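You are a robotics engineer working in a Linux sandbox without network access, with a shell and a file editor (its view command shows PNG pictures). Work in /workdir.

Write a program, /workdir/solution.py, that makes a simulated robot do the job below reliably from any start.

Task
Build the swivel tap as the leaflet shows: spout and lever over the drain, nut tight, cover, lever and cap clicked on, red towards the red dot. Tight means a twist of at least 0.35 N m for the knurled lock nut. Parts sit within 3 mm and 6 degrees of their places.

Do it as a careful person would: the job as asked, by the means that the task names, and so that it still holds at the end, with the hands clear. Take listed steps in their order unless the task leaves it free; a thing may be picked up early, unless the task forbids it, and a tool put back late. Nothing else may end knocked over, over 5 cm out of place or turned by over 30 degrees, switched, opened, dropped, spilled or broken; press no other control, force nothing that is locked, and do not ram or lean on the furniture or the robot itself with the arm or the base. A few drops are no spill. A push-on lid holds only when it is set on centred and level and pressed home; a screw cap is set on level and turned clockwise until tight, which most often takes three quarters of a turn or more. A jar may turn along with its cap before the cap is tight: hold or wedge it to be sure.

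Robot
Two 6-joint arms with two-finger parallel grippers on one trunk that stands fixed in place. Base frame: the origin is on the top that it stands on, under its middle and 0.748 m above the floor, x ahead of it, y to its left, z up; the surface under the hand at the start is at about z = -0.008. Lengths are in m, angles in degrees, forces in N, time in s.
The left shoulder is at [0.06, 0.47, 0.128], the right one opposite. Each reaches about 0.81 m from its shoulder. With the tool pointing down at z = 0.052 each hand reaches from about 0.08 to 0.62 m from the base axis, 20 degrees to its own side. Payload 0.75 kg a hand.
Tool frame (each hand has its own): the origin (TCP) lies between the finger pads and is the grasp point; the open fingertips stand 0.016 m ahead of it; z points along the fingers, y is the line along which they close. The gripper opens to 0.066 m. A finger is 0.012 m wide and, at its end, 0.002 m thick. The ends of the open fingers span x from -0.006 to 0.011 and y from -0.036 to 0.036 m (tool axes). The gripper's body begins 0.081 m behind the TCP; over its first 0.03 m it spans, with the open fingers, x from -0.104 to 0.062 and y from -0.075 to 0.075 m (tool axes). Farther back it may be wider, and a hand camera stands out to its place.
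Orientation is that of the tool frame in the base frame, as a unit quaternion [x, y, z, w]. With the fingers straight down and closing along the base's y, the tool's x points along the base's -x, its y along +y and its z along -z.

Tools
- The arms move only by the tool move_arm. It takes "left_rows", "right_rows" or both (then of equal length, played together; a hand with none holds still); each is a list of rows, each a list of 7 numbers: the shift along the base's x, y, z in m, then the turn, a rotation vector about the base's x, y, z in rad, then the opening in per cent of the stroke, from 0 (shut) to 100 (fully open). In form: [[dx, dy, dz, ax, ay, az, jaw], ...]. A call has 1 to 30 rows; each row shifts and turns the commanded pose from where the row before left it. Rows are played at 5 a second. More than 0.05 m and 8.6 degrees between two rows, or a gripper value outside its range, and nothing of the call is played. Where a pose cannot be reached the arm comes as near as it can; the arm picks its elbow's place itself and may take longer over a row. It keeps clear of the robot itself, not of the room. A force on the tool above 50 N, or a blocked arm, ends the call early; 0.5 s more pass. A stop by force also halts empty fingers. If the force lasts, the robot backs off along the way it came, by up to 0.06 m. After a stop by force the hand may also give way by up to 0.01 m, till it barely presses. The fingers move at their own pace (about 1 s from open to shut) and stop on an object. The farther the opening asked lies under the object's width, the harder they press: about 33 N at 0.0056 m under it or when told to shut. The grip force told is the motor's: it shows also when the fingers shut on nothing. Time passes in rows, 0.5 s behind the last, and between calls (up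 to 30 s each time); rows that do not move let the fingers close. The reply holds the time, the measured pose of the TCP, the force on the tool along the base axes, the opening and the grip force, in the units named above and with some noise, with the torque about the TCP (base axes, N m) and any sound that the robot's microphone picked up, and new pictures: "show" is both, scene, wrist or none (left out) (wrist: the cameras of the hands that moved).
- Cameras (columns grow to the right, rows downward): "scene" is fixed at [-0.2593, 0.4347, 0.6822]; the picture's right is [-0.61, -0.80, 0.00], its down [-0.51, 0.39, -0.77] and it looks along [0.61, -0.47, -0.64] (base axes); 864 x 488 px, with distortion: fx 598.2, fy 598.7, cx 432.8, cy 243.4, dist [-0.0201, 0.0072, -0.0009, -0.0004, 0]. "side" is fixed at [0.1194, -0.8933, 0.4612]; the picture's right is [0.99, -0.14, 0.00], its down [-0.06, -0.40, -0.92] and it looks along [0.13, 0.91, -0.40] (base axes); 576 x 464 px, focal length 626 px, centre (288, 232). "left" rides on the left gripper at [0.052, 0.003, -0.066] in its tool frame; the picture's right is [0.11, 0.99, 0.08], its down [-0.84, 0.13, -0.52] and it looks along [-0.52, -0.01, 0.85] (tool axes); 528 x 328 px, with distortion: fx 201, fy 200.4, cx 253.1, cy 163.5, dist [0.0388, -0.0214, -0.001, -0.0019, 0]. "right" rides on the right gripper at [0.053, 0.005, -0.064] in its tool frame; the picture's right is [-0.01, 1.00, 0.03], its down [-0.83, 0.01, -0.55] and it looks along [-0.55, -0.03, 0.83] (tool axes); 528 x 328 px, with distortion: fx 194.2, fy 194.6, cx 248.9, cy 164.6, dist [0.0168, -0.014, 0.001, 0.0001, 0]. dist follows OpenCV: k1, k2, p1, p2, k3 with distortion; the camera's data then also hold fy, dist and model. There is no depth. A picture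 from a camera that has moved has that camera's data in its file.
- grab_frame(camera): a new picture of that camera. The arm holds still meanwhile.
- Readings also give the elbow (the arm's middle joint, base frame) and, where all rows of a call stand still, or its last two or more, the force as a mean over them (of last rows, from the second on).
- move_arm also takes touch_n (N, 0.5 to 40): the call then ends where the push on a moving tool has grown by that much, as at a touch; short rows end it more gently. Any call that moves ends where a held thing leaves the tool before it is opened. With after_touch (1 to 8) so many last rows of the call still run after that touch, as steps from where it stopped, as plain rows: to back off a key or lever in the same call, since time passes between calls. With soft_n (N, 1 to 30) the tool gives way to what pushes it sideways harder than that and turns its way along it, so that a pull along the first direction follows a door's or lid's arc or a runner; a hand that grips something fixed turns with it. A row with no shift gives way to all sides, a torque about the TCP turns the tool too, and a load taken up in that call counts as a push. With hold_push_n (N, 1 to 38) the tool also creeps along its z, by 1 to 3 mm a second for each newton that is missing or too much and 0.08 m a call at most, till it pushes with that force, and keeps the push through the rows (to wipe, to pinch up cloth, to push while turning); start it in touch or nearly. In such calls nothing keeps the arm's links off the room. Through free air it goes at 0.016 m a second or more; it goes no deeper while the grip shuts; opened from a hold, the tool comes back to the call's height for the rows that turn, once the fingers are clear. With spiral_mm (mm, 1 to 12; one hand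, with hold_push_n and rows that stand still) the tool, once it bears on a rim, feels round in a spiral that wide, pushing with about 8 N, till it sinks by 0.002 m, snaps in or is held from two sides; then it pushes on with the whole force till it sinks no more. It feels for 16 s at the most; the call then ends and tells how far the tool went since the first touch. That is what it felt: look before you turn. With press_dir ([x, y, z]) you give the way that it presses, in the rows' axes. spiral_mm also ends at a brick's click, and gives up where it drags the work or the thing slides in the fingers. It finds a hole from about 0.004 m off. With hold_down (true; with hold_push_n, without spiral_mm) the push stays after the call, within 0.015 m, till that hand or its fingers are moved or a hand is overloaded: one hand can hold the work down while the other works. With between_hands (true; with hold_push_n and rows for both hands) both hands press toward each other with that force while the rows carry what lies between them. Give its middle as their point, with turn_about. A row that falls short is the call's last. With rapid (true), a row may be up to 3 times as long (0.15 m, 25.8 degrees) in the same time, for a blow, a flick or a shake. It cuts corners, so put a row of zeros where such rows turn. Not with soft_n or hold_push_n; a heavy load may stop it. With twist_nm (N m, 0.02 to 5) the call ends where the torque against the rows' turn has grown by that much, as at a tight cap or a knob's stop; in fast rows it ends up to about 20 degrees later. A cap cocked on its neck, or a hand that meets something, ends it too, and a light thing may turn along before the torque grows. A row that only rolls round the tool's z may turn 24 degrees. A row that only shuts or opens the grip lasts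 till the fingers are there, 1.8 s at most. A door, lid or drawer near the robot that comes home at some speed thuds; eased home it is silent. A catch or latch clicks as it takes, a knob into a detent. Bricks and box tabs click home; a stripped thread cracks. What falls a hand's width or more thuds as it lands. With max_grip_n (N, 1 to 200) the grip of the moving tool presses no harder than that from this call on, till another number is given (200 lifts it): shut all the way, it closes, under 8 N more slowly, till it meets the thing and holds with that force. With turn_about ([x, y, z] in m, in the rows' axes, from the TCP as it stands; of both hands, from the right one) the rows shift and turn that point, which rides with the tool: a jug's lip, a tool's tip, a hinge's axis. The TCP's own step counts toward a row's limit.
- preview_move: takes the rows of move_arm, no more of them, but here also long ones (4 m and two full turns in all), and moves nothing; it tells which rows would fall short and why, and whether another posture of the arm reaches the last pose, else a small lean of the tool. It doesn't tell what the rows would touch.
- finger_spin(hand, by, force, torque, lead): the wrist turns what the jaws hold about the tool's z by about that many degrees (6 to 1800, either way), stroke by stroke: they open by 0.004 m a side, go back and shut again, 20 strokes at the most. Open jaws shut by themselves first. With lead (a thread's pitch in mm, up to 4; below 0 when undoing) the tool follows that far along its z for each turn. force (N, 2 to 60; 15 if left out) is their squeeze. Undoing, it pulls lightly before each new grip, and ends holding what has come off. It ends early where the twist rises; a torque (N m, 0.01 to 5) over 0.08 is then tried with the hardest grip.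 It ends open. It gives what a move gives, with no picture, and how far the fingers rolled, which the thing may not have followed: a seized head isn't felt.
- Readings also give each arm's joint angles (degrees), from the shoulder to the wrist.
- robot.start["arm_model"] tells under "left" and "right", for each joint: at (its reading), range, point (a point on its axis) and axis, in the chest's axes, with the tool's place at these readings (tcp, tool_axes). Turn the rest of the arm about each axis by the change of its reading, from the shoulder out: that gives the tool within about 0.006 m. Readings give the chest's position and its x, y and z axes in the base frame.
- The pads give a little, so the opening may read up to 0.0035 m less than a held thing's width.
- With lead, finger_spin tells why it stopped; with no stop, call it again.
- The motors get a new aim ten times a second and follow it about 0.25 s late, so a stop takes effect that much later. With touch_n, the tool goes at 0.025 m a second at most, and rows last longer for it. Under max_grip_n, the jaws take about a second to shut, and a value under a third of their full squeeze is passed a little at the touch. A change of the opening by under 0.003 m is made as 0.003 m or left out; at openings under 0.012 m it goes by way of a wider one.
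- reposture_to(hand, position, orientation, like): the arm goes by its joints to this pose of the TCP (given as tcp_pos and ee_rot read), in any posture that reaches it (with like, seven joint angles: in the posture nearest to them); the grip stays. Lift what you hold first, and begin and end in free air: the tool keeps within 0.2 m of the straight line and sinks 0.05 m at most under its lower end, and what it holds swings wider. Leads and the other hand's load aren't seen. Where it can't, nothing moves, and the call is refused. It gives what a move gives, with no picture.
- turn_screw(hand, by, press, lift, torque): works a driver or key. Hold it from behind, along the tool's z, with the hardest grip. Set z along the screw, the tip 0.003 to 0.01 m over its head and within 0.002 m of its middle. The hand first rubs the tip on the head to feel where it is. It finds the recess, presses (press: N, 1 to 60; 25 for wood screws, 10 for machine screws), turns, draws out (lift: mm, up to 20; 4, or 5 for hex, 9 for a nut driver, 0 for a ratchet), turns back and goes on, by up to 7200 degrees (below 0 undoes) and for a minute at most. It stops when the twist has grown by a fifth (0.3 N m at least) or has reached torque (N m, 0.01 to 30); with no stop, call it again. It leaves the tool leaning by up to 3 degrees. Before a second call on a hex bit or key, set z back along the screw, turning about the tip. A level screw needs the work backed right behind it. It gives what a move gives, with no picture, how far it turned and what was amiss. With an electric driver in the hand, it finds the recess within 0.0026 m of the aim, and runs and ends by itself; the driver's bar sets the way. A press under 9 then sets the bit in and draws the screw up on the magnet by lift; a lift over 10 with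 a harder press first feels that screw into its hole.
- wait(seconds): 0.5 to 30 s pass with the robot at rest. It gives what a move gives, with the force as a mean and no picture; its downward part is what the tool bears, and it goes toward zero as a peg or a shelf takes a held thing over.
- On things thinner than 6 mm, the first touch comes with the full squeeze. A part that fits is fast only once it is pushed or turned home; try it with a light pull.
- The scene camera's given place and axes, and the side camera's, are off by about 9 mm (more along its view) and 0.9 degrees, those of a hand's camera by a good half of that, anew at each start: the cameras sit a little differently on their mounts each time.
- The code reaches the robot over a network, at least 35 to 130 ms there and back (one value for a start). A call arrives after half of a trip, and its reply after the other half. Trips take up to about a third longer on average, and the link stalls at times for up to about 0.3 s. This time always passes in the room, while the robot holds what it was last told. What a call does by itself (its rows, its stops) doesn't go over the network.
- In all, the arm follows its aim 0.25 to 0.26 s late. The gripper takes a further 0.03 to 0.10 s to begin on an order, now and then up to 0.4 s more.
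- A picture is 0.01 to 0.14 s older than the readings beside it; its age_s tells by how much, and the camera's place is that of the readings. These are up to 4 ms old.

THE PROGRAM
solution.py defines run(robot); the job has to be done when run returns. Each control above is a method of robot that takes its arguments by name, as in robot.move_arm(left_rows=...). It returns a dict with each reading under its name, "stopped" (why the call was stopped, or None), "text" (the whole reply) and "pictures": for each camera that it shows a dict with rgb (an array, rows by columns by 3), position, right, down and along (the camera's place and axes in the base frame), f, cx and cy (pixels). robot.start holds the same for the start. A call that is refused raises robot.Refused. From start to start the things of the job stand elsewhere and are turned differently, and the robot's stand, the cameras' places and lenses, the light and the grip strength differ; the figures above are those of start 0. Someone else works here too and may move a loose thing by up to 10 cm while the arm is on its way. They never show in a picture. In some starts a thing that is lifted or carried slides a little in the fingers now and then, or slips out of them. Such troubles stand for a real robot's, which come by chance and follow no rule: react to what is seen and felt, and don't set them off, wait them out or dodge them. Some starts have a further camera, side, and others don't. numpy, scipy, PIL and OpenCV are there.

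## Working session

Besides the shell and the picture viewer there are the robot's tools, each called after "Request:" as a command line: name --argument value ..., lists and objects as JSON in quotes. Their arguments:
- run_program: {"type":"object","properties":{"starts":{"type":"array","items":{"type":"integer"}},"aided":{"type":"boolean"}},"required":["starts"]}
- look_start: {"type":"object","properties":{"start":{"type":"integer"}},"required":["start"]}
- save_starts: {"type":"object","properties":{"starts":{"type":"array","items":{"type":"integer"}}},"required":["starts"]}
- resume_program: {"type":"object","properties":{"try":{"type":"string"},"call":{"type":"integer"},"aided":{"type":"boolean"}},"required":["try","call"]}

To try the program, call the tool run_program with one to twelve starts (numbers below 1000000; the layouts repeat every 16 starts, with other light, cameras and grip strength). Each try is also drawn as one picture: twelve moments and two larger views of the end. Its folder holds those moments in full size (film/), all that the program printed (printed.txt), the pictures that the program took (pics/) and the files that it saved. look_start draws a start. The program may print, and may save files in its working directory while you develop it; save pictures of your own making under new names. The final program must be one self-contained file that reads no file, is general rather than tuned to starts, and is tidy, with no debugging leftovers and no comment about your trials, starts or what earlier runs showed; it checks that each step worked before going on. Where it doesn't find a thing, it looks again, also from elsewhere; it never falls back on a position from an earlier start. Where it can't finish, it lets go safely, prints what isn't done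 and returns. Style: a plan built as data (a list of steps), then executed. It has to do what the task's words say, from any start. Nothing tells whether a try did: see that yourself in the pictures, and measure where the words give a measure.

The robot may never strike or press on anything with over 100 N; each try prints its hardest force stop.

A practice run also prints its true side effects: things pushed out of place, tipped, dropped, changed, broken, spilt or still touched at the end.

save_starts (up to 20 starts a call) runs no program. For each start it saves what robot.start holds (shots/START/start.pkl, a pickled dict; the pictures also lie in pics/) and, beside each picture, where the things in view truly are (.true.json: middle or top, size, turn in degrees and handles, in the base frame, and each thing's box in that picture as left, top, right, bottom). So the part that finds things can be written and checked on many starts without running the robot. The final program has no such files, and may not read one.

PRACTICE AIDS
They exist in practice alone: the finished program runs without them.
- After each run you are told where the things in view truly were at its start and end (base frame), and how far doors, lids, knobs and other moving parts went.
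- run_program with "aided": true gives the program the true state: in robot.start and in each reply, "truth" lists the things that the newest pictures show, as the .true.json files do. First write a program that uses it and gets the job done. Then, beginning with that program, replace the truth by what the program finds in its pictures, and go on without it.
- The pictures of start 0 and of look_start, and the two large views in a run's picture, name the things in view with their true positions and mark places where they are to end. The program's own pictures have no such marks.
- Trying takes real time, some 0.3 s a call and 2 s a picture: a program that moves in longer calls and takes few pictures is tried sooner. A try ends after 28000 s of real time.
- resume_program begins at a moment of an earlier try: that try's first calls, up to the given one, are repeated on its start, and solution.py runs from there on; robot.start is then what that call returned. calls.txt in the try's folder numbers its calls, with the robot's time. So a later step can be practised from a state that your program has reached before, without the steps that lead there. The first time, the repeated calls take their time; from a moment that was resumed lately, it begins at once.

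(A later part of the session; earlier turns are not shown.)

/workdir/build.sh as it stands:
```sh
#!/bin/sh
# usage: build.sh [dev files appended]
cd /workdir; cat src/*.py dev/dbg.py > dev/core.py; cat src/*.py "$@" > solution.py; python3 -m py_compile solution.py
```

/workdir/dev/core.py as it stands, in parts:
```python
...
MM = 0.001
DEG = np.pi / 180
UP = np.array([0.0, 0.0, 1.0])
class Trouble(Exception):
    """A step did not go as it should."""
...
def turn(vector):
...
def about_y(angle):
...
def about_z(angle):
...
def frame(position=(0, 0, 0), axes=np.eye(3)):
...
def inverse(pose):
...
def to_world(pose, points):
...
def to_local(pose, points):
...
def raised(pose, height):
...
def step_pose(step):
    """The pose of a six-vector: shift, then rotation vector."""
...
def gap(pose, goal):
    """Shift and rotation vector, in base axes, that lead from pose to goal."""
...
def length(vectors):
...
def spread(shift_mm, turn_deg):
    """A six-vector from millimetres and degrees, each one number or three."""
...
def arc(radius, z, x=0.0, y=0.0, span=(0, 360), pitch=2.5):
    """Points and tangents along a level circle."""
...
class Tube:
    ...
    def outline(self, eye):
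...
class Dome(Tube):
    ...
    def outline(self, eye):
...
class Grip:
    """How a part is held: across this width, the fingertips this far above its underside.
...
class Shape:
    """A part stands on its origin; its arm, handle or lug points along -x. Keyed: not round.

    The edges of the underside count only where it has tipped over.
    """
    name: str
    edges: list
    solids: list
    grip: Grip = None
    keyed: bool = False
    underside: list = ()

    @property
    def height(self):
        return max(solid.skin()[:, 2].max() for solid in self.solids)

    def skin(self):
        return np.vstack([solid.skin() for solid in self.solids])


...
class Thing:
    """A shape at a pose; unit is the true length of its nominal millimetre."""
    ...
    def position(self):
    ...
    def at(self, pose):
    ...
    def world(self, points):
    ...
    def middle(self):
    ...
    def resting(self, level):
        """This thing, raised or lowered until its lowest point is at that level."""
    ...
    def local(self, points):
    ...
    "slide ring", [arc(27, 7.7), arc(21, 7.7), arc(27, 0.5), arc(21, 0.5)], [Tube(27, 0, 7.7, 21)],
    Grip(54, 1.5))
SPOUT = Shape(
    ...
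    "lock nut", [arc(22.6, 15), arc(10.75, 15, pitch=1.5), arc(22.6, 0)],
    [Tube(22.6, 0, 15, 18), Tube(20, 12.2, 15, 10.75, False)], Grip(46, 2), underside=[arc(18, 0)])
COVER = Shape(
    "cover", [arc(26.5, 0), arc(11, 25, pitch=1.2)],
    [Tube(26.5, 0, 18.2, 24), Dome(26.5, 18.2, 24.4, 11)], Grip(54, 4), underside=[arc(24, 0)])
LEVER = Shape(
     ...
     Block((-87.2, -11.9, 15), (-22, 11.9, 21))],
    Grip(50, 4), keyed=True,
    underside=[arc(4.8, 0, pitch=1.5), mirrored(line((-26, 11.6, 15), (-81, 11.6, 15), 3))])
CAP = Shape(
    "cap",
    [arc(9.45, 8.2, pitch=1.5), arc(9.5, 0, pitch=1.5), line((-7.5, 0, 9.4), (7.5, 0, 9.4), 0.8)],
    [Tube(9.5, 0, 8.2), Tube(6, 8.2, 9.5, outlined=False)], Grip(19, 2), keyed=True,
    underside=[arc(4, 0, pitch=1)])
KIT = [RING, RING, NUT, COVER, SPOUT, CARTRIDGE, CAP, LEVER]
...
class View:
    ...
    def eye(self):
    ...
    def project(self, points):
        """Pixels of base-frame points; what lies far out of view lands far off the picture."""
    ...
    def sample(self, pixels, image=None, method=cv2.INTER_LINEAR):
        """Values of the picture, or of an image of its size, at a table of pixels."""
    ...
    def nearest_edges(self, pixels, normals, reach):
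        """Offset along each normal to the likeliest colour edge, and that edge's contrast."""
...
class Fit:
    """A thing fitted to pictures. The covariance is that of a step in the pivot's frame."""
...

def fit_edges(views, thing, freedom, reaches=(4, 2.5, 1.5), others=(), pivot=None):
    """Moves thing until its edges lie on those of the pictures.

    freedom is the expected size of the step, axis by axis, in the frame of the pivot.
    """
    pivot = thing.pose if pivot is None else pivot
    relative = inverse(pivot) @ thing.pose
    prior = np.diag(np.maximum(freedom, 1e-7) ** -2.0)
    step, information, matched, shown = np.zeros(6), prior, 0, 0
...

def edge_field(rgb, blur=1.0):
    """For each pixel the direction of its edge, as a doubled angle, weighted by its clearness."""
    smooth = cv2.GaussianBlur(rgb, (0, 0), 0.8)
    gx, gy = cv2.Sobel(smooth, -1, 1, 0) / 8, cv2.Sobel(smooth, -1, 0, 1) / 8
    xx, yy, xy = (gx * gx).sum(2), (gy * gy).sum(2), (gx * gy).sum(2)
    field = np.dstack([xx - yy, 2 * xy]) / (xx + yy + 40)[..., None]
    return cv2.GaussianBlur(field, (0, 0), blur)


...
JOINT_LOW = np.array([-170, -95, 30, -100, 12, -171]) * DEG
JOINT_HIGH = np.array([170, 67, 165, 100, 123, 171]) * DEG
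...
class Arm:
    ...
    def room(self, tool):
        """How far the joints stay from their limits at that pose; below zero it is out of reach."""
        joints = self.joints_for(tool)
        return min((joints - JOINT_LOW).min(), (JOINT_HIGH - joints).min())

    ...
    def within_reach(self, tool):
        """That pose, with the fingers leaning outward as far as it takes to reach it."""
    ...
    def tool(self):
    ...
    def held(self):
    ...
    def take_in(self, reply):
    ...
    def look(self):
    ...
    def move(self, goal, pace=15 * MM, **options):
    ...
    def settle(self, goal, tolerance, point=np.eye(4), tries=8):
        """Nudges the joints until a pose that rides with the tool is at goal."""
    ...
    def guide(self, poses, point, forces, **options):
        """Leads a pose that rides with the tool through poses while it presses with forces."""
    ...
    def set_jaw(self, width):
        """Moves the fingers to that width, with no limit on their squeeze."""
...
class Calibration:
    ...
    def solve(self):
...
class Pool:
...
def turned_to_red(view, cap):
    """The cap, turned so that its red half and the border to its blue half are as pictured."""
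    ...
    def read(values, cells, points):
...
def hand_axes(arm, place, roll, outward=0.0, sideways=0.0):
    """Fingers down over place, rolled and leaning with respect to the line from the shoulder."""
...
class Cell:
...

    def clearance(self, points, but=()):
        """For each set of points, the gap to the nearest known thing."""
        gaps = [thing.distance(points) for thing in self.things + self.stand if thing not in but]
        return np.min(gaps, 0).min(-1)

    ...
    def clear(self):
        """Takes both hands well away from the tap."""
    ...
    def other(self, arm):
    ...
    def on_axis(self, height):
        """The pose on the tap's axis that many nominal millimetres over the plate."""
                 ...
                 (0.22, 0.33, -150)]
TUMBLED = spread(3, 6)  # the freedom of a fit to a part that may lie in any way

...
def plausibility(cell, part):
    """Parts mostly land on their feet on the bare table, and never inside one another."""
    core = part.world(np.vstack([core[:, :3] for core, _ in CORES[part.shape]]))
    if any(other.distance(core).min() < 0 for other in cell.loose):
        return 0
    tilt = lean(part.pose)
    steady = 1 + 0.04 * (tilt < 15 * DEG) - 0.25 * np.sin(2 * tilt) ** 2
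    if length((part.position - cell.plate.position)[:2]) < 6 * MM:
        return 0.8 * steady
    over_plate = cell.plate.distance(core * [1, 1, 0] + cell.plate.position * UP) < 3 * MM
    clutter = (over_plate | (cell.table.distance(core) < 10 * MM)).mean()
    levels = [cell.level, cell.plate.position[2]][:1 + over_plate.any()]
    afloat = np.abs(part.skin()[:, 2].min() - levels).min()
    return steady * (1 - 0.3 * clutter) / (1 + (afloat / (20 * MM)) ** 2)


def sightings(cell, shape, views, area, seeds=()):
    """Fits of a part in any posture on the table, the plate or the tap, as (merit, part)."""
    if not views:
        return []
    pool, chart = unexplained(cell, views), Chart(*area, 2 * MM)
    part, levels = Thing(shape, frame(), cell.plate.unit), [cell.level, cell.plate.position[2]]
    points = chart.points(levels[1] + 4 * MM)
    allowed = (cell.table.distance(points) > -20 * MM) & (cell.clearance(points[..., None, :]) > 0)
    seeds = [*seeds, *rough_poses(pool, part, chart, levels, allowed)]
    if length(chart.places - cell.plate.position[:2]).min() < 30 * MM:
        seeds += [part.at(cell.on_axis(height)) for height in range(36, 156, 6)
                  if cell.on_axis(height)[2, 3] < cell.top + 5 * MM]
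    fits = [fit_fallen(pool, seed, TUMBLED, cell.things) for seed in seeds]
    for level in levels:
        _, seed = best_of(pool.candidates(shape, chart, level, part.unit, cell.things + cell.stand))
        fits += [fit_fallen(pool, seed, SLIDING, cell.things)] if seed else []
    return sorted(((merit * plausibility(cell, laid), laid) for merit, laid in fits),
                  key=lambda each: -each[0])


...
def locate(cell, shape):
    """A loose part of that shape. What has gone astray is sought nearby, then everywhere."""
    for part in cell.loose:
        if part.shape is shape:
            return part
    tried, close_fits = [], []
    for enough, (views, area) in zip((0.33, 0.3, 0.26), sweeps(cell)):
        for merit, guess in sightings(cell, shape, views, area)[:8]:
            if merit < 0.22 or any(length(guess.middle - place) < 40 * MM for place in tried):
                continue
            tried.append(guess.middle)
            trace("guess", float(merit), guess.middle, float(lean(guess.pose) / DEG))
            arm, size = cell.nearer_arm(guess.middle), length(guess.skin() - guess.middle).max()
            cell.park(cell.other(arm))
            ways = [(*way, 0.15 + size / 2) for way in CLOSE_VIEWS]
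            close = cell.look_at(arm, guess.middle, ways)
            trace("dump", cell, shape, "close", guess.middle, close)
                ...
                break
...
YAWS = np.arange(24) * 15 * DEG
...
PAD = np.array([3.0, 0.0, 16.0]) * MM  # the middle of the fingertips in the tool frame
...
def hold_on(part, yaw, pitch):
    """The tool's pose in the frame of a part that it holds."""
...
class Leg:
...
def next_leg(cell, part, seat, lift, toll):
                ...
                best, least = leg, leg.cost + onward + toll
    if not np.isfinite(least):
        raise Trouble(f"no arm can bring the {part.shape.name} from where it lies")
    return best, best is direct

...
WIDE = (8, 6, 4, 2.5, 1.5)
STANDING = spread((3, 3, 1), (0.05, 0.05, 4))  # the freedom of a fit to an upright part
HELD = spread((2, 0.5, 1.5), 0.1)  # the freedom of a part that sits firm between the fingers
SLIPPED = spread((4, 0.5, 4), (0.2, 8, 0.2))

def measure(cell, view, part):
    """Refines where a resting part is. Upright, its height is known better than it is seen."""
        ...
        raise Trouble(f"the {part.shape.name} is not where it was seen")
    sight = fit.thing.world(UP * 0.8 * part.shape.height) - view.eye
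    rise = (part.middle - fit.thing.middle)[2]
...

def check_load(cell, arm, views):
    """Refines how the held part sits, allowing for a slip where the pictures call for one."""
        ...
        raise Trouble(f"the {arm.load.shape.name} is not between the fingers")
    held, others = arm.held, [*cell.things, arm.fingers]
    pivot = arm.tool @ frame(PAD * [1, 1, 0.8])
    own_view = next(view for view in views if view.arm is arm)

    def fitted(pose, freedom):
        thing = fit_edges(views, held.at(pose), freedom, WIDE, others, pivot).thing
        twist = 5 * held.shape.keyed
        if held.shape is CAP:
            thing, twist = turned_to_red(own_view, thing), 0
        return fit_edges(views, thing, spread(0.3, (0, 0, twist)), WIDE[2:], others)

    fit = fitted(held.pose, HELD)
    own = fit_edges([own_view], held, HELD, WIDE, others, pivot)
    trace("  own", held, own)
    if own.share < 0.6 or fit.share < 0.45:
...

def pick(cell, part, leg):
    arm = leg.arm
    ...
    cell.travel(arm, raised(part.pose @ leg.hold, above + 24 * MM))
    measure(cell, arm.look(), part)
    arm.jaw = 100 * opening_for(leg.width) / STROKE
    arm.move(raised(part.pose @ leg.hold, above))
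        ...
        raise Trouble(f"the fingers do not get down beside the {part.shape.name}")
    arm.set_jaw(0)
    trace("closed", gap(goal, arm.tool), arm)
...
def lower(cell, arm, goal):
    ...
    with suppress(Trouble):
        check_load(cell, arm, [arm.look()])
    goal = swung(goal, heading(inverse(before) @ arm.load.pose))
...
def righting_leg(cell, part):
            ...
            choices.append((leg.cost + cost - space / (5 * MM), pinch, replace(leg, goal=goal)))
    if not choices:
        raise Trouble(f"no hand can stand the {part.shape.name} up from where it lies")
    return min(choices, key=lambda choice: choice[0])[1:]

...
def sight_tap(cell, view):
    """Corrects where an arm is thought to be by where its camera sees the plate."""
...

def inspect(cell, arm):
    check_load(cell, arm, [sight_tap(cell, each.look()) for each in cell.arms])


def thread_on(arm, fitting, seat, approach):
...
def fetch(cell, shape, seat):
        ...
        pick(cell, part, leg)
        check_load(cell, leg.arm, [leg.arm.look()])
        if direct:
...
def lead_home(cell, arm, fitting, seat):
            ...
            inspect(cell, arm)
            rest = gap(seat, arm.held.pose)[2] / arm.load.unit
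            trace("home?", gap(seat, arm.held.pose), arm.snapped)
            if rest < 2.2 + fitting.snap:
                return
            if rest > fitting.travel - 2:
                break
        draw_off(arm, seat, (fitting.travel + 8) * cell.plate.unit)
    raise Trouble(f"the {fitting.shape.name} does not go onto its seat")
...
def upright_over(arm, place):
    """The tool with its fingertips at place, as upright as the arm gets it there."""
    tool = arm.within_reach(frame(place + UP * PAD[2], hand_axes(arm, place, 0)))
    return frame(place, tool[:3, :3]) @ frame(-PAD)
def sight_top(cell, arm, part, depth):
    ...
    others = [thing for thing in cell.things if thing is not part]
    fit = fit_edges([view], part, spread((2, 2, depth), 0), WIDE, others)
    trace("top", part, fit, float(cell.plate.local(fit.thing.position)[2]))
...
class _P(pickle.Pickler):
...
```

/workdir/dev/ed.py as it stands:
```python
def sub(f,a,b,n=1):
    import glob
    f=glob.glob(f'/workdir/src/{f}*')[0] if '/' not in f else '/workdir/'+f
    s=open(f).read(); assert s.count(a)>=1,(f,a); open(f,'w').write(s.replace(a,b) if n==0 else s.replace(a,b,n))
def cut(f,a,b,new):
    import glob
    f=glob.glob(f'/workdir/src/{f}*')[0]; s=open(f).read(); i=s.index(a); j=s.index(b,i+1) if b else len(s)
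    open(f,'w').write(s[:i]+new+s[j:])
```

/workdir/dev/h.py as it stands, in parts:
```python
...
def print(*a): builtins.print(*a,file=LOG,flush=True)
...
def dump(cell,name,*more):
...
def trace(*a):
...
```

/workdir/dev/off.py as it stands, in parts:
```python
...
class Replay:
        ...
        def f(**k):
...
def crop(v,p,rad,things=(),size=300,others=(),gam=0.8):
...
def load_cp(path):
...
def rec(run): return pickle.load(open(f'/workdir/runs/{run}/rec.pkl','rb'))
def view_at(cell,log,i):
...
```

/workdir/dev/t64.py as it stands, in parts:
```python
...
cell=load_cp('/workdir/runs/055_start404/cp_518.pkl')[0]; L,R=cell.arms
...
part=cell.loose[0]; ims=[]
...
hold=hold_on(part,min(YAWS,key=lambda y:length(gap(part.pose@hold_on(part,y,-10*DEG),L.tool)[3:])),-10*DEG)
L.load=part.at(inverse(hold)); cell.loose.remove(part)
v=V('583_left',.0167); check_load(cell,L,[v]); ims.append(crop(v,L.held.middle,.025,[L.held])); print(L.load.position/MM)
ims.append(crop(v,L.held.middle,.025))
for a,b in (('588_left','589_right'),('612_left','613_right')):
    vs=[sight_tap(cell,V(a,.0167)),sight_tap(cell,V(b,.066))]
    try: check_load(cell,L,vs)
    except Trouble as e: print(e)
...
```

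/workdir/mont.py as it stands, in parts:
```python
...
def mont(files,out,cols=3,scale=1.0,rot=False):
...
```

```bash
cd /workdir/dev && cp -r ../src ../src_054 && cat > e2.py <<'E'
from ed import *
sub('20','''    The edges of the underside count only where it has tipped over.
''','''    The edges of the underside count only where it has tipped over. Reflections make a glossy
    part look larger or smaller than it is, by about the share swell.
''')
sub('20','''    underside: list = ()
''','''    underside: list = ()
    swell: float = 0.0
''')
sub('20','Grip(54, 1.5))','Grip(54, 1))')
sub('20','Grip(46, 2), underside=[arc(18, 0)])','Grip(46, 1.5),\n    underside=[arc(18, 0)])')
sub('20','Grip(54, 4), underside=[arc(24, 0)])','Grip(54, 3),\n    underside=[arc(24, 0)], swell=0.02)')
sub('20','Grip(50, 4), keyed=True,','Grip(50, 3), keyed=True, swell=0.02,')
sub('20','''Grip(19, 2), keyed=True,
    underside=[arc(4, 0, pitch=1)])''','''Grip(19, 1), keyed=True,
    underside=[arc(4, 0, pitch=1)], swell=0.07)''')
cut('30','def fit_edges(','def edge_field','''def fit_edges(views, thing, freedom, reaches=(4, 2.5, 1.5), others=(), pivot=None, swell=0.0):
    """Moves thing until its edges lie on those of the pictures.

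    freedom is the expected size of the step, axis by axis, in the frame of the pivot. swell is
    the share by which the thing may look larger or smaller in each picture.
    """
    pivot = thing.pose if pivot is None else pivot
    relative = inverse(pivot) @ thing.pose
    prior = np.diag(np.r_[np.maximum(freedom, 1e-7) ** -2.0, np.ones(len(views))])
    step, information, matched, shown = np.zeros(len(prior)), prior, 0, 0
    for reach in reaches:
        slopes, misses, shown = [np.zeros((0, len(prior)))], [np.zeros(0)], 0
        for view, own in zip(views, swell * np.eye(len(views))):
            points, pixels, normals = view.outline(thing, others)
            if not len(points):
                continue
            shown += len(points)
            offsets, contrast = view.nearest_edges(pixels, normals, reach)
            moved = view.project(points[:, None] + 1e-5 * pivot[:3, :3].T) - pixels[:, None]
            pull = (moved * normals[:, None]).sum(2) / 1e-5
            lever = to_local(pivot, points) - step[:3]
            growth = np.outer(((pixels - pixels.mean(0)) * normals).sum(1), own)
            slopes.append(np.hstack([pull, np.cross(lever, pull), growth])[contrast > 4])
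            misses.append(offsets[contrast > 4])
        slopes, misses = np.vstack(slopes), np.concatenate(misses)
        change = np.zeros(len(prior))
        for softness in reach * np.array([1, 0.6, 0.4, 0.25, 0.25]):
            weights = 1 / (softness ** 2 + (misses - slopes @ change) ** 2)
            information = slopes.T * weights @ slopes + prior
            change = np.linalg.solve(information, slopes.T * weights @ misses - prior @ step)
        step[:6] += change[:6]
        thing = thing.at(pivot @ step_pose(step[:6]) @ relative)
        matched = int((np.abs(misses - slopes @ change) < 0.7).sum())
    return Fit(thing, np.linalg.inv(information)[:6, :6], matched, shown)


''')
sub('40','''        return min((joints - JOINT_LOW).min(), (JOINT_HIGH - joints).min())''','''        above = joints - JOINT_LOW
        above[2] = max(above[2], above[2] / 3)  # the elbow may be stretched somewhat farther
        return min(above.min(), (JOINT_HIGH - joints).min())''')
sub('82','''    tool = arm.within_reach(frame(place + UP * PAD[2], hand_axes(arm, place, 0)))''','''    tool = arm.within_reach(frame(place, hand_axes(arm, place, 0)) @ frame(-PAD))''')
sub('75','HELD = spread((2, 0.5, 1.5), 0.1)','HELD = spread((0.8, 0.5, 2), 0.1)')
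sub('75','''def measure(cell, view, part):''','''def along_sight(view, part, rise):
    """The part's pose, moved along the line of sight until it is higher by rise."""
    sight = part.world(UP * 0.8 * part.shape.height) - view.eye
    return frame(sight * rise / sight[2]) @ part.pose


def measure(cell, view, part):''')
cut('75','''    sight = fit.thing.world(UP * 0.8''','def check_load','''    part.pose = along_sight(view, fit.thing, (part.middle - fit.thing.middle)[2])


''')
cut('75','''    def fitted(pose, freedom):''','''    trace("  own"''','''    def fitted(pose, freedom):
        thing = fit_edges(views, held.at(pose), freedom, WIDE, others, pivot, swell).thing
        twist = 5 * held.shape.keyed
        if held.shape is CAP:
            thing, twist = turned_to_red(own_view, thing), 0
        return fit_edges(views, thing, spread(0.3, (0, 0, twist)), WIDE[2:], others, swell=swell)

    fit = fitted(held.pose, HELD)
    own = fit_edges([own_view], held, HELD, WIDE, others, pivot, swell)
''')
sub('75','''    held, others = arm.held, [*cell.things, arm.fingers]
''','''    held, others, swell = arm.held, [*cell.things, arm.fingers], arm.load.shape.swell
''')
sub('75','''def pick(cell, part, leg):''','''def feel_table(arm, expected):
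    """Lowers the fingertips lightly onto the table. Gives how far over that pose they stop."""
    for _ in range(6):
        before = gap(expected, arm.tool)[2]
        arm.guide([raised(expected, before - depth * MM) for depth in (1, 2, 2.5)], frame(), -UP)
        trace("feel", gap(expected, arm.tool), arm)
        if before - gap(expected, arm.tool)[2] < 0.7 * MM:
            break
    return (to_world(arm.tool, PAD) - to_world(expected, PAD))[2]


def pick(cell, part, leg):''')
cut('75','''    measure(cell, arm.look(), part)
    goal = part.pose''','''    arm.set_jaw(0)''','''    measure(cell, view := arm.look(), part)
    goal, tips = part.pose @ leg.hold, part.shape.grip.tips * part.unit
    arm.settle(raised(goal, above), spread((1.5, 1.5, 3), 1.5))
    arm.move(raised(goal, 1.5 * MM), 6 * MM)
    if part.upright and part.position[2] + tips < cell.level + 9 * MM:
        rise = feel_table(arm, raised(goal, -tips))
        trace("felt", part, float(rise / MM))
        if rise < 5.5 * MM:
            part.pose = along_sight(view, part, rise)
            goal = part.pose @ leg.hold
            arm.move(raised(goal, 1.5 * MM))
    arm.settle(goal, spread((1, 1, 0.7), 1))
    if gap(goal, arm.tool)[2] > 4.5 * MM:
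        raise Trouble(f"the fingers do not get down beside the {part.shape.name}")
''')
sub('80','''        inspect(cell, arm)
        entered =''','''        inspect(cell, arm)
        if arm.load.local(PAD)[2] > 0.7 * fitting.shape.height:
            raise Trouble(f"the {fitting.shape.name} has slid to the very tips of the fingers")
        entered =''')
sub('80','''            rest = gap(seat, arm.held.pose)[2] / arm.load.unit
''','''            *aside, rest = gap(seat, arm.held.pose)[:3] / arm.load.unit
''')
sub('80','''            if rest < 2.2 + fitting.snap:
                return
            if rest > fitting.travel - 2:
                break
''','''            if length(aside) > 4.5 or rest > max(fitting.travel - 2, 2.2 + fitting.snap):
                break
            if rest < 2.2 + fitting.snap:
                return
''')
E
PYTHONPATH=. python3 e2.py; cd ..; ./build.sh dev/dbg.py dev/h.py; cd dev; python3 t64.py; grep -h "home?" ../runs/04[5-9]*/log.txt ../runs/05*/log.txt | python3 -c "
import sys,re,numpy as np
a=np.array([re.search(r'\? \[([-\d. ]+)\|',l)[1].split() for l in sys.stdin],float); r=np.hypot(a[:,0],a[:,1]); print(len(a),np.sort(r)[-12:].round(1),a[np.argsort(r)[-12:],2])"; grep -n "def length" -A3 ../src/10*
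```

```text
[0] measure cap [6.5 -2.2 -4.0 | 0.0 0.0 0.3] 0.78/82 lean 0.0 
[0] measure cap [4.3 -2.5 -5.4 | -0.0 0.0 -0.7] 0.88/82 lean 0.0 
pitch 9.942209677677937
[0]   own cap [-0.0 -0.3 -0.5 | -0.0 0.0 0.0] 0.80/44 lean 0.5 
[0] load cap [-0.0 -0.3 -0.6 | -0.0 -0.0 2.3] 0.80/44 lean 0.5  l w16.7 g0 F[ 3. -5.  1.]
[ 3.3197 -0.2958 18.3319]
[0] tap left plate [0.3 0.0 0.7 | -0.0 0.0 0.0] 0.98/148 lean 0.0 
[0] tap right plate [-1.2 1.1 0.1 | -0.0 -0.0 0.0] 1.00/139 lean 0.0 
[0]   own cap [0.0 0.2 -0.4 | 0.0 -0.0 -0.0] 0.80/44 lean 0.6 
[0] load cap [-0.3 0.5 0.1 | 0.0 -0.0 0.3] 0.85/99 lean 0.6  l w16.7 g0 F[ 3. -5.  1.]
[ 3.7871 -0.615  18.1594] [2.8 5.2 19.2 | 0.1 0.6 0.5]
[0] tap left plate [-0.1 -0.1 -0.1 | -0.0 -0.0 0.0] 0.97/167 lean 0.0 
[0] tap right plate [-0.0 0.1 -0.1 | -0.0 -0.0 0.0] 0.99/149 lean 0.0 
[0]   own cap [0.1 0.1 -1.3 | 0.0 0.0 0.0] 0.47/34 lean 0.9 
[0]   firm cap [-0.4 0.6 -0.9 | 0.0 -0.1 4.8] 0.68/93 lean 0.9 
[0] load cap [-0.3 -6.4 -3.7 | -25.2 4.0 3.2] 0.81/72 lean 24.7  l w16.7 g0 F[ 3. -5.  1.]
[-1.9001 -0.0313 22.8739] [1.8 0.6 -4.0 | -24.3 4.5 3.4]
145 [ 1.9  1.9  2.1  2.2  2.5  2.6  3.4  4.3  5.1  6.7 12.  19. ] [ -0.6   0.4  -2.7  -4.6   0.5 -14.9  -0.6  -2.8  -3.   -0.1 -26.9   9.9]
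111:def length(vectors):
112-    return np.linalg.norm(vectors, axis=-1)
113-
114-
```

View /workdir/pics/m.png

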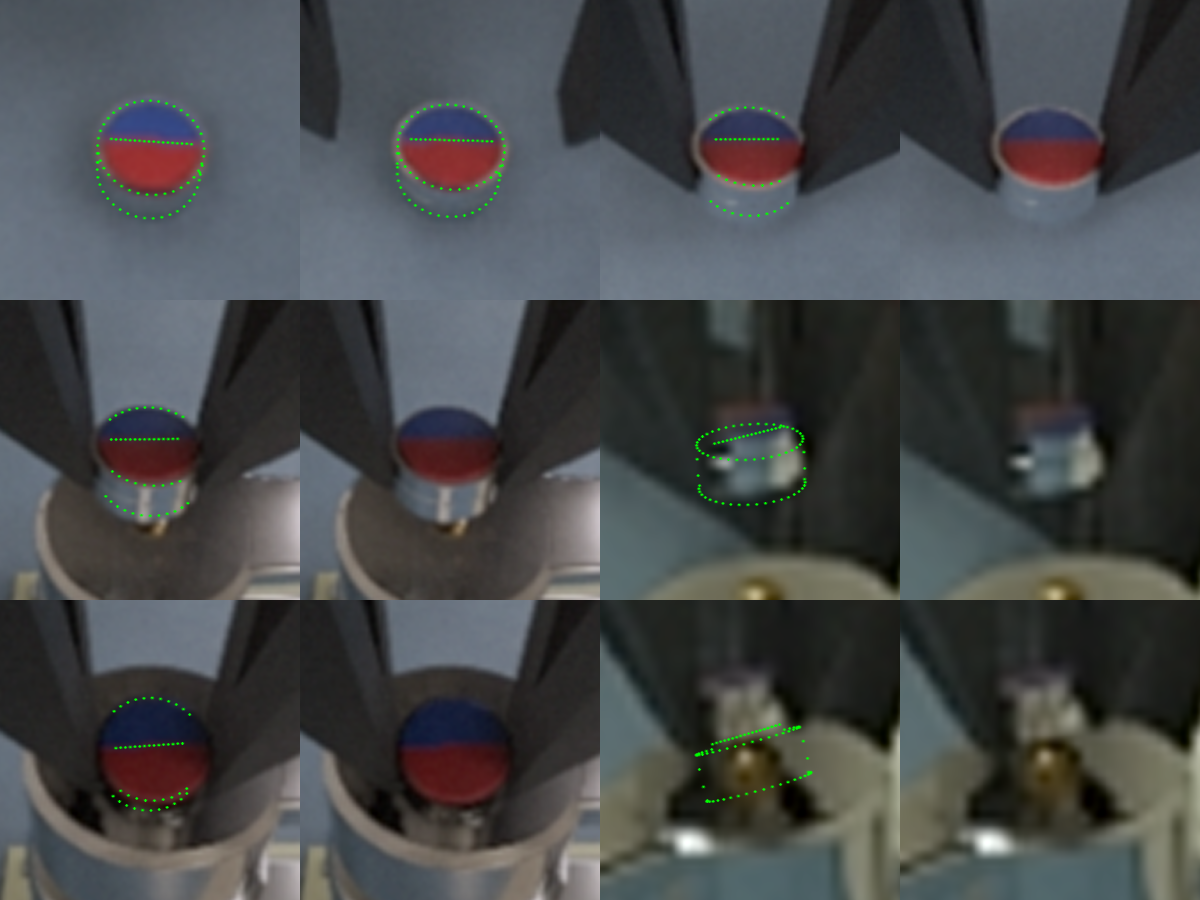

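```bash
cd /workdir/dev && cat > t67.py <<'E'
from off import *
import core,re
from core import *
print=__import__('builtins').print
core.trace=lambda *a:None
cases=[]
for d in sorted(glob.glob('/workdir/runs/04[5-8]_*')+glob.glob('/workdir/runs/05[35]_*')):
    run=d.split('/')[-1]; T=open(d+'/log.txt').read()
    m=list(re.finditer(r'\[(\d+)\] == cap (left|right) \S+ True (\S+)',T))
    if not m: continue
    m=m[-1]; loads=[int(x) for x in re.findall(r'\[(\d+)\] load cap',T[m.end():])]
    if len(loads)<2: continue
    cps=[int(f.split('_')[-1][:-4]) for f in glob.glob(d+'/cp_*.pkl')]; cp=max(c for c in cps if c<=int(m[1]))
    cell=load_cp(f'{d}/cp_{cp}.pkl')[0]; log=rec(run); arm=cell.arms[m[2]=='right']
    cell.loose=[]; cap=Thing(CAP,frame(),cell.plate.unit); arm.load=cap.at(inverse(hold_on(cap,0,float(m[3])*DEG)))
    for a in cell.arms: a.robot=None
    vs=[sight_tap(cell,view_at(cell,log,i)) for i in (loads[1]-1,loads[1])]
    own=vs[arm is cell.arms[1]]
    t=turned_to_red(own,arm.held); t=fit_edges([own],t,spread((3,.5,.1),.1),WIDE,[arm.fingers],arm.tool@frame(PAD),0.07).thing; arm.load.pose=inverse(arm.tool)@turned_to_red(own,t).pose
    sn=re.search(r'\[(\d+)\]>> heard: snap',T[m.end():]); true=None
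    if sn and log[int(sn[1])][2][arm.name+'_width']>0.01:
        j=arm.joints.copy(); arm.take_in(log[int(sn[1])][2]); true=-gap(cell.on_axis(143.2),arm.held.pose)[2]/MM; arm.joints=j
    cases.append((run,cell,arm,vs,true))
core._P(open('/tmp/caps.pkl','wb')).dump(cases); print(len(cases))
E
timeout 550 python3 t67.py; cat > t68.py <<'E'
from off import *
import core,re
from core import *
print=__import__('builtins').print
ims=[]; o=[]
for run,cell,arm,vs,true in load_cp('/tmp/caps.pkl'):
    own,side=vs if vs[0].arm is arm else vs[::-1]
    cap=arm.held; disc=np.vstack([arc(r,9.2,pitch=2)[:,:3] for r in (2,4.5,7)])
    rises=np.arange(-9,9.1,0.25)*MM
    P=[along_sight(own,cap,r) for r in rises]
    rgb=side.sample(np.array([side.project(cap.at(p).world(disc)) for p in P]))
    s=((rgb@[1,-2,1])/(rgb.sum(-1)+60)).mean(1); k=s.argmax()
    print(run,'colour %.1f'%(rises[k]/MM),'peak %.3f'%(s.max()-np.median(s)),'%.3f'%np.ptp(s),'snap',true and round(true,1))
    ims.append(crop(side,cap.middle,.02,[cap.at(P[k])],size=200,gam=0.6))
mont(ims,'/workdir/pics/m.png',7)
E
python3 t68.py
```

```text
Traceback (most recent call last):
  File "/workdir/dev/t67.py", line 17, in <module>
    vs=[sight_tap(cell,view_at(cell,log,i)) for i in (loads[1]-1,loads[1])]
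                       ~~~~~~~^^^^^^^^^^^^
  File "/workdir/dev/off.py", line 42, in view_at
    n,k,r=log[i]; name=k.get('camera') or list(r['pictures'])[0]
          ~~~^^^
IndexError: list index out of range
Traceback (most recent call last):
  File "/workdir/dev/t68.py", line 6, in <module>
    for run,cell,arm,vs,true in load_cp('/tmp/caps.pkl'):
                                ~~~~~~~^^^^^^^^^^^^^^^^^
  File "/workdir/dev/off.py", line 39, in load_cp
    return core._U(open(path,'rb')).load()
                   ~~~~^^^^^^^^^^^
FileNotFoundError: [Errno 2] No such file or directory: '/tmp/caps.pkl'
```

View /workdir/pics/m.png

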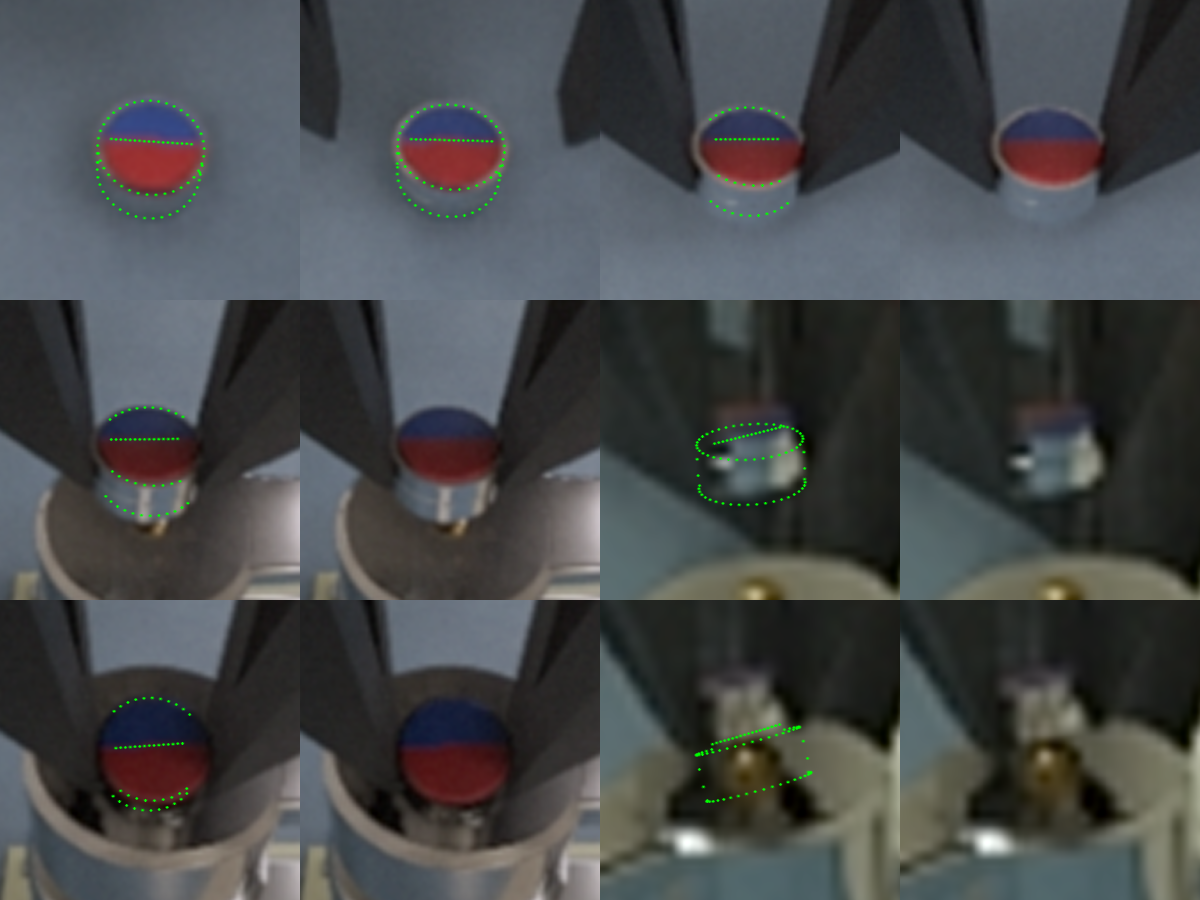

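```bash
cd /workdir/dev && sed -i "s/    if not m: continue/    if not m or ' stock ' not in T: continue/" t67.py && timeout 550 python3 t67.py && python3 t68.py
```

```text
23
046_start112 colour 0.2 peak 0.061 0.072 snap 0.7
046_start114 colour 1.2 peak 0.099 0.133 snap 2.5
046_start201 colour 1.8 peak 0.166 0.189 snap 1.4
046_start203 colour 1.2 peak 0.072 0.090 snap None
046_start205 colour 0.5 peak 0.047 0.076 snap None
046_start207 colour -0.8 peak 0.027 0.052 snap -0.4
048_start304 colour -0.5 peak 0.053 0.062 snap None
048_start305 colour 3.0 peak 0.034 0.090 snap None
048_start307 colour 0.2 peak 0.076 0.118 snap None
048_start308 colour -0.2 peak 0.097 0.109 snap None
048_start310 colour -1.0 peak 0.066 0.103 snap 1.4
048_start311 colour -1.0 peak 0.136 0.228 snap 0.4
048_start312 colour -1.8 peak 0.098 0.171 snap 0.1
053_start313 colour 1.5 peak 0.247 0.252 snap 0.4
053_start314 colour -1.5 peak 0.129 0.152 snap -2.1
053_start315 colour 1.2 peak 0.088 0.105 snap 1.3
053_start316 colour 8.8 peak 0.008 0.020 snap 1.4
053_start317 colour -0.5 peak 0.092 0.120 snap 0.4
053_start318 colour -0.5 peak 0.016 0.031 snap 0.4
053_start319 colour -1.5 peak 0.021 0.038 snap -106.9
053_start322 colour 1.0 peak 0.131 0.145 snap 1.5
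055_start404 colour 1.2 peak 0.091 0.105 snap 1.8
055_start413 colour -0.2 peak 0.044 0.059 snap -0.7
```

View /workdir/pics/m.png

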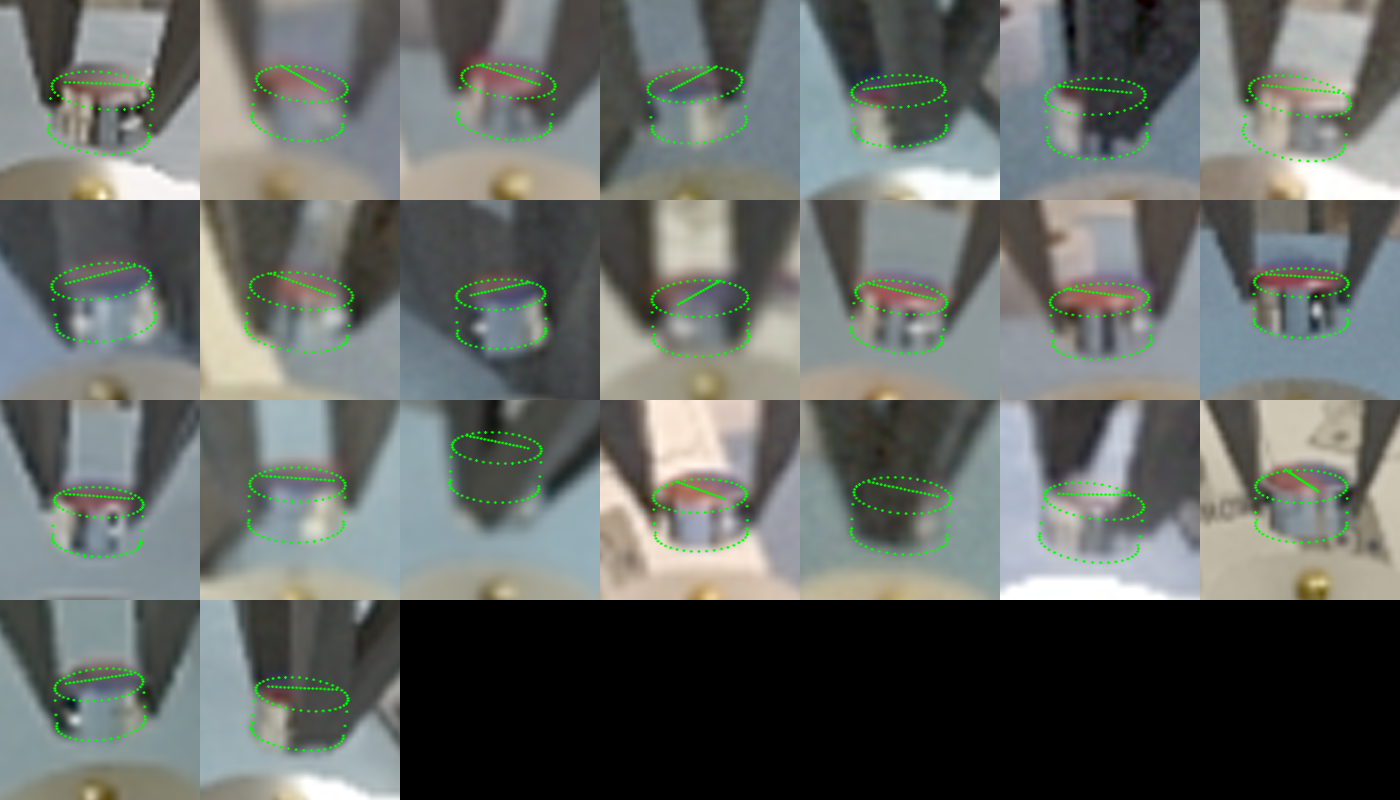

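```bash
cd /workdir/dev && cat > e3.py <<'E'
from ed import *
cut('75','def check_load(','def feel_table','''def by_colour(own_view, side_view, cap):
    """The held cap's pose, at that distance from its camera where its top shows from the side."""
    disc = np.vstack([arc(radius, 8.7, pitch=2)[:, :3] for radius in (2, 4.5, 7)])
    rises = np.arange(-15, 15.1, 0.25) * MM
    tops = [cap.at(along_sight(own_view, cap, rise)).world(disc) for rise in rises]
    rgb = side_view.sample(side_view.project(np.array(tops)))
    purple = (rgb @ [1, -2, 1] / (rgb.sum(-1) + 60)).mean(1)
    stands_out = purple[20:-20] > np.maximum(purple[:-40], purple[40:]) + 0.018
    rise = rises[20:-20][stands_out][purple[20:-20][stands_out].argmax()] if any(stands_out) else 0
    trace("colour", float(rise / MM), stands_out.sum())
    return along_sight(own_view, cap, rise - np.clip(rise, -0.5 * MM, 0.5 * MM))


def check_load(cell, arm, own_view, *side_views):
    """Refines how the held part sits, allowing for a slip where the pictures call for one."""
    if arm.width < 0.6 * arm.load.shape.grip.width * arm.load.unit:
        raise Trouble(f"the {arm.load.shape.name} is not between the fingers")
    held, others, swell = arm.held, [*cell.things, arm.fingers], arm.load.shape.swell
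    pivot = arm.tool @ frame(PAD * [1, 1, 0.8])
    views = [own_view] if held.shape is CAP else [own_view, *side_views]

    def fitted(pose, freedom):
        thing = fit_edges(views, held.at(pose), freedom, WIDE, others, pivot, swell).thing
        twist = 5 * held.shape.keyed
        if held.shape is CAP:
            thing, twist = turned_to_red(own_view, thing), 0
        return fit_edges(views, thing, spread(0.3, (0, 0, twist)), WIDE[2:], others, swell=swell)

    fit = fitted(held.pose, HELD)
    own = fit_edges([own_view], held, HELD, WIDE, others, pivot, swell)
    trace("  own", held, own)
    if own.share < 0.6 or fit.share < 0.45:
        slips = [pivot @ frame((0, 0, slide), about_y(swing * DEG)) @ inverse(pivot) @ held.pose
                 for slide in (0, 5 * MM) for swing in (0, -10, 10, -22, 22)]
        slipped = max((fitted(pose, SLIPPED) for pose in slips), key=lambda fit: fit.share)
        trace("  firm", held, fit)
        fit = slipped if slipped.share > fit.share + 0.12 else fit
    trace("load", held, fit, arm)
    if fit.share < 0.35:
        raise Trouble(f"the {arm.load.shape.name} does not sit well between the fingers")
    if held.shape is CAP and side_views:
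        fit.thing.pose = by_colour(own_view, *side_views, fit.thing)
    arm.load.pose = inverse(arm.tool) @ fit.thing.pose


''')
sub('75','check_load(cell, arm, [arm.look()])','check_load(cell, arm, arm.look())')
sub('80','check_load(cell, leg.arm, [leg.arm.look()])','check_load(cell, leg.arm, leg.arm.look())')
sub('80','check_load(cell, arm, [sight_tap(cell, each.look()) for each in cell.arms])','check_load(cell, arm, *(sight_tap(cell, each.look()) for each in (arm, cell.other(arm))))')
sub('82','spread((2, 2, depth), 0), WIDE, others)','spread((2, 2, depth), 0), WIDE, others, swell=part.shape.swell)')
# search on the tap
sub('65','''    if length((part.position - cell.plate.position)[:2]) < 6 * MM:
        return 0.8 * steady
''','''    if length((part.position - cell.plate.position)[:2]) < 20 * MM:
        return 0.9 * steady ** 0.5 * (cell.clearance(core) > -1.5 * MM)
''')
sub('65','''def sightings(cell''','''def perches(cell, part):
    """Ways in which the part may sit on the tap: straight, cocked or beside its middle."""
    top = cell.plate.local(UP * cell.top)[2]
    poses = [cell.on_axis(height) for height in np.arange(top + 2, 30, -6)]
    for yaw, (tilt, aside), depth in itertools.product(YAWS[::3], PERCHES, (2, 9)):
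        way = about_z(yaw)
        cocked = frame(way[:, 0] * aside * MM, turn(way[:, 1] * tilt * DEG))
        poses.append(cell.on_axis(top - depth) @ cocked)
    return [part.at(pose) for pose in poses]


def sightings(cell''')
cut('65','''        seeds += [part.at(cell.on_axis(height))''','''    fits = [fit_fallen''','''        seeds += perches(cell, part)
''')
sub('65','TUMBLED = ','PERCHES = [(22, 0), (22, 8), (0, 13)]  # tilts, and distances from the axis of the tap\nTUMBLED = ')
sub('65','''        for merit, guess in sightings(cell, shape, views, area)[:8]:
''','''        guesses = [*sightings(cell, shape, views, area)[:8], (0.35, on_tap)]
        for merit, guess in sorted(guesses, key=lambda each: -each[0]):
''')
sub('65','''    tried, close_fits = [], []
''','''    tried, close_fits = [], []
    on_tap = Thing(shape, cell.plate.pose, cell.plate.unit).resting(cell.top - 10 * MM)
''')
sub('77','''    if not choices:
        raise''','''    if not choices:
        cell.mislay(part)
        raise''')
sub('75','''        cell.loose.remove(part)
        cell.lost_at = part.position
''','''        cell.mislay(part)
''')
sub('70','''    if not np.isfinite(least):
''','''    if not np.isfinite(least):
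        cell.mislay(part)
''')
sub('60','''    def clearance(self''','''    def mislay(self, part):
        """Forgets a loose part, so that it is looked for afresh."""
        self.loose.remove(part)
        self.lost_at = part.position

    def clearance(self''')
E
PYTHONPATH=. python3 e3.py; cd ..; grep -n "check_load(" src/*; ./build.sh dev/dbg.py dev/h.py; cd dev; sed -i 's/check_load(cell,L,\[v\])/check_load(cell,L,v)/; s/check_load(cell,L,vs)/check_load(cell,L,*vs)/' t64.py; python3 t64.py | tail -13 | grep -v " tap "; cat > t69.py <<'E'
from off import *
import core,re
from core import *
print=__import__('builtins').print
o=[]
core.print=lambda *a:o.append(' '.join(map(str,a)))
for run,cell,arm,vs,true in load_cp('/tmp/caps.pkl'):
    own,side=vs if vs[0].arm is arm else vs[::-1]; o.clear()
    check_load(cell,arm,own,side)
    print(run[-3:],re.findall(r'\d\.\d\d/',' '.join(o)),o[-1][11:],true and round(true,1),end=' ; ')
E
python3 t69.py; echo; grep "home?" ../runs/04[5-9]*/log.txt ../runs/05*/log.txt | python3 -c "
import sys,re,numpy as np
for l in sys.stdin:
    a=np.array(re.search(r'\? \[([-\d. ]+)\|',l)[1].split(),float)
    if np.hypot(*a[:2])>3: print(l.strip()[8:])"
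```

```text
src/75_picking.py:42:def check_load(cell, arm, own_view, *side_views):
src/75_picking.py:132:        check_load(cell, arm, arm.look())
src/80_handling.py:55:    check_load(cell, arm, *(sight_tap(cell, each.look()) for each in (arm, cell.other(arm))))
src/80_handling.py:153:        check_load(cell, leg.arm, leg.arm.look())
[0]   own cap [0.0 0.2 -0.4 | 0.0 -0.0 -0.0] 0.80/44 lean 0.6 
[0] load cap [0.0 0.1 -0.3 | 0.0 -0.0 0.4] 0.77/44 lean 0.6  l w16.7 g0 F[ 3. -5.  1.]
[0] colour 3 17
[ 5.4094 -0.0162 15.7671] [3.6 7.1 21.3 | 0.1 0.6 0.6]
[0]   own cap [-0.3 0.3 -1.1 | -0.0 0.0 0.0] 0.54/46 lean 0.9 
[0]   firm cap [-0.5 0.3 -1.1 | 0.0 -0.1 4.8] 0.70/44 lean 0.9 
[0] load cap [-0.4 -3.1 -2.7 | -12.1 1.9 3.6] 0.91/34 lean 11.5  l w16.7 g0 F[ 3. -5.  1.]
[0] colour 4.5 15
[ 5.6396  0.4092 14.4302] [3.4 9.3 3.1 | -11.2 2.4 4.0]
112 ['0.53/', '0.56/', '0.76/'] 1 16 0.7 ; 114 ['0.90/', '0.90/'] 1.25 18 2.5 ; 201 ['0.89/', '0.89/'] 2 18 1.4 ; 203 ['0.42/', '0.49/', '0.68/'] 4.25 13 None ; 205 ['0.91/', '0.91/'] 1.5 15 None ; 207 ['0.66/', '0.88/'] 0.25 10 -0.4 ; 304 ['0.71/', '0.72/'] -0.5 16 None ; 305 ['0.91/', '0.91/'] 3.5 11 None ; 307 ['0.72/', '0.69/'] 1 17 None ; 308 ['0.87/', '0.87/'] 0 18 None ; 310 ['0.83/', '0.83/'] -0.5 17 1.4 ; 311 ['0.71/', '0.71/'] -0.25 19 0.4 ; 312 ['0.80/', '0.77/'] -1 17 0.1 ; 313 ['0.89/', '0.89/'] 1.75 19 0.4 ; 314 ['0.96/', '0.96/'] 0.75 18 -2.1 ; 315 ['0.81/', '0.81/'] 1.25 18 1.3 ; 316 ['0.83/', '0.83/'] 0 0 1.4 ; 317 ['0.90/', '0.90/'] 0 17 0.4 ; 318 ['0.90/', '0.90/'] 0 0 0.4 ; 319 ['0.90/', '0.92/'] -1.25 5 -106.9 ; 322 ['0.96/', '0.96/'] 1.25 18 1.5 ; 404 ['0.91/', '0.91/'] 1.5 18 1.8 ; 413 ['0.87/', '0.87/'] 0.25 14 -0.7 ; 
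046_start203/log.txt:[613] home? [-3.1 5.9 -0.1 | 0.2 1.1 -158.9] False
048_start307/log.txt:[194] home? [-19.0 -1.2 9.9 | 0.9 2.6 -1.4] False
048_start308/log.txt:[594] home? [-0.5 -4.3 -2.8 | -1.0 -0.4 0.0] False
048_start311/log.txt:[168] home? [-11.9 1.5 -26.9 | 2.9 21.0 -0.9] False
053_start317/log.txt:[684] home? [5.1 -0.7 -3.0 | 0.2 -7.5 -0.6] False
053_start317/log.txt:[986] home? [3.3 -0.6 -0.6 | 0.7 -0.2 -0.1] False
```

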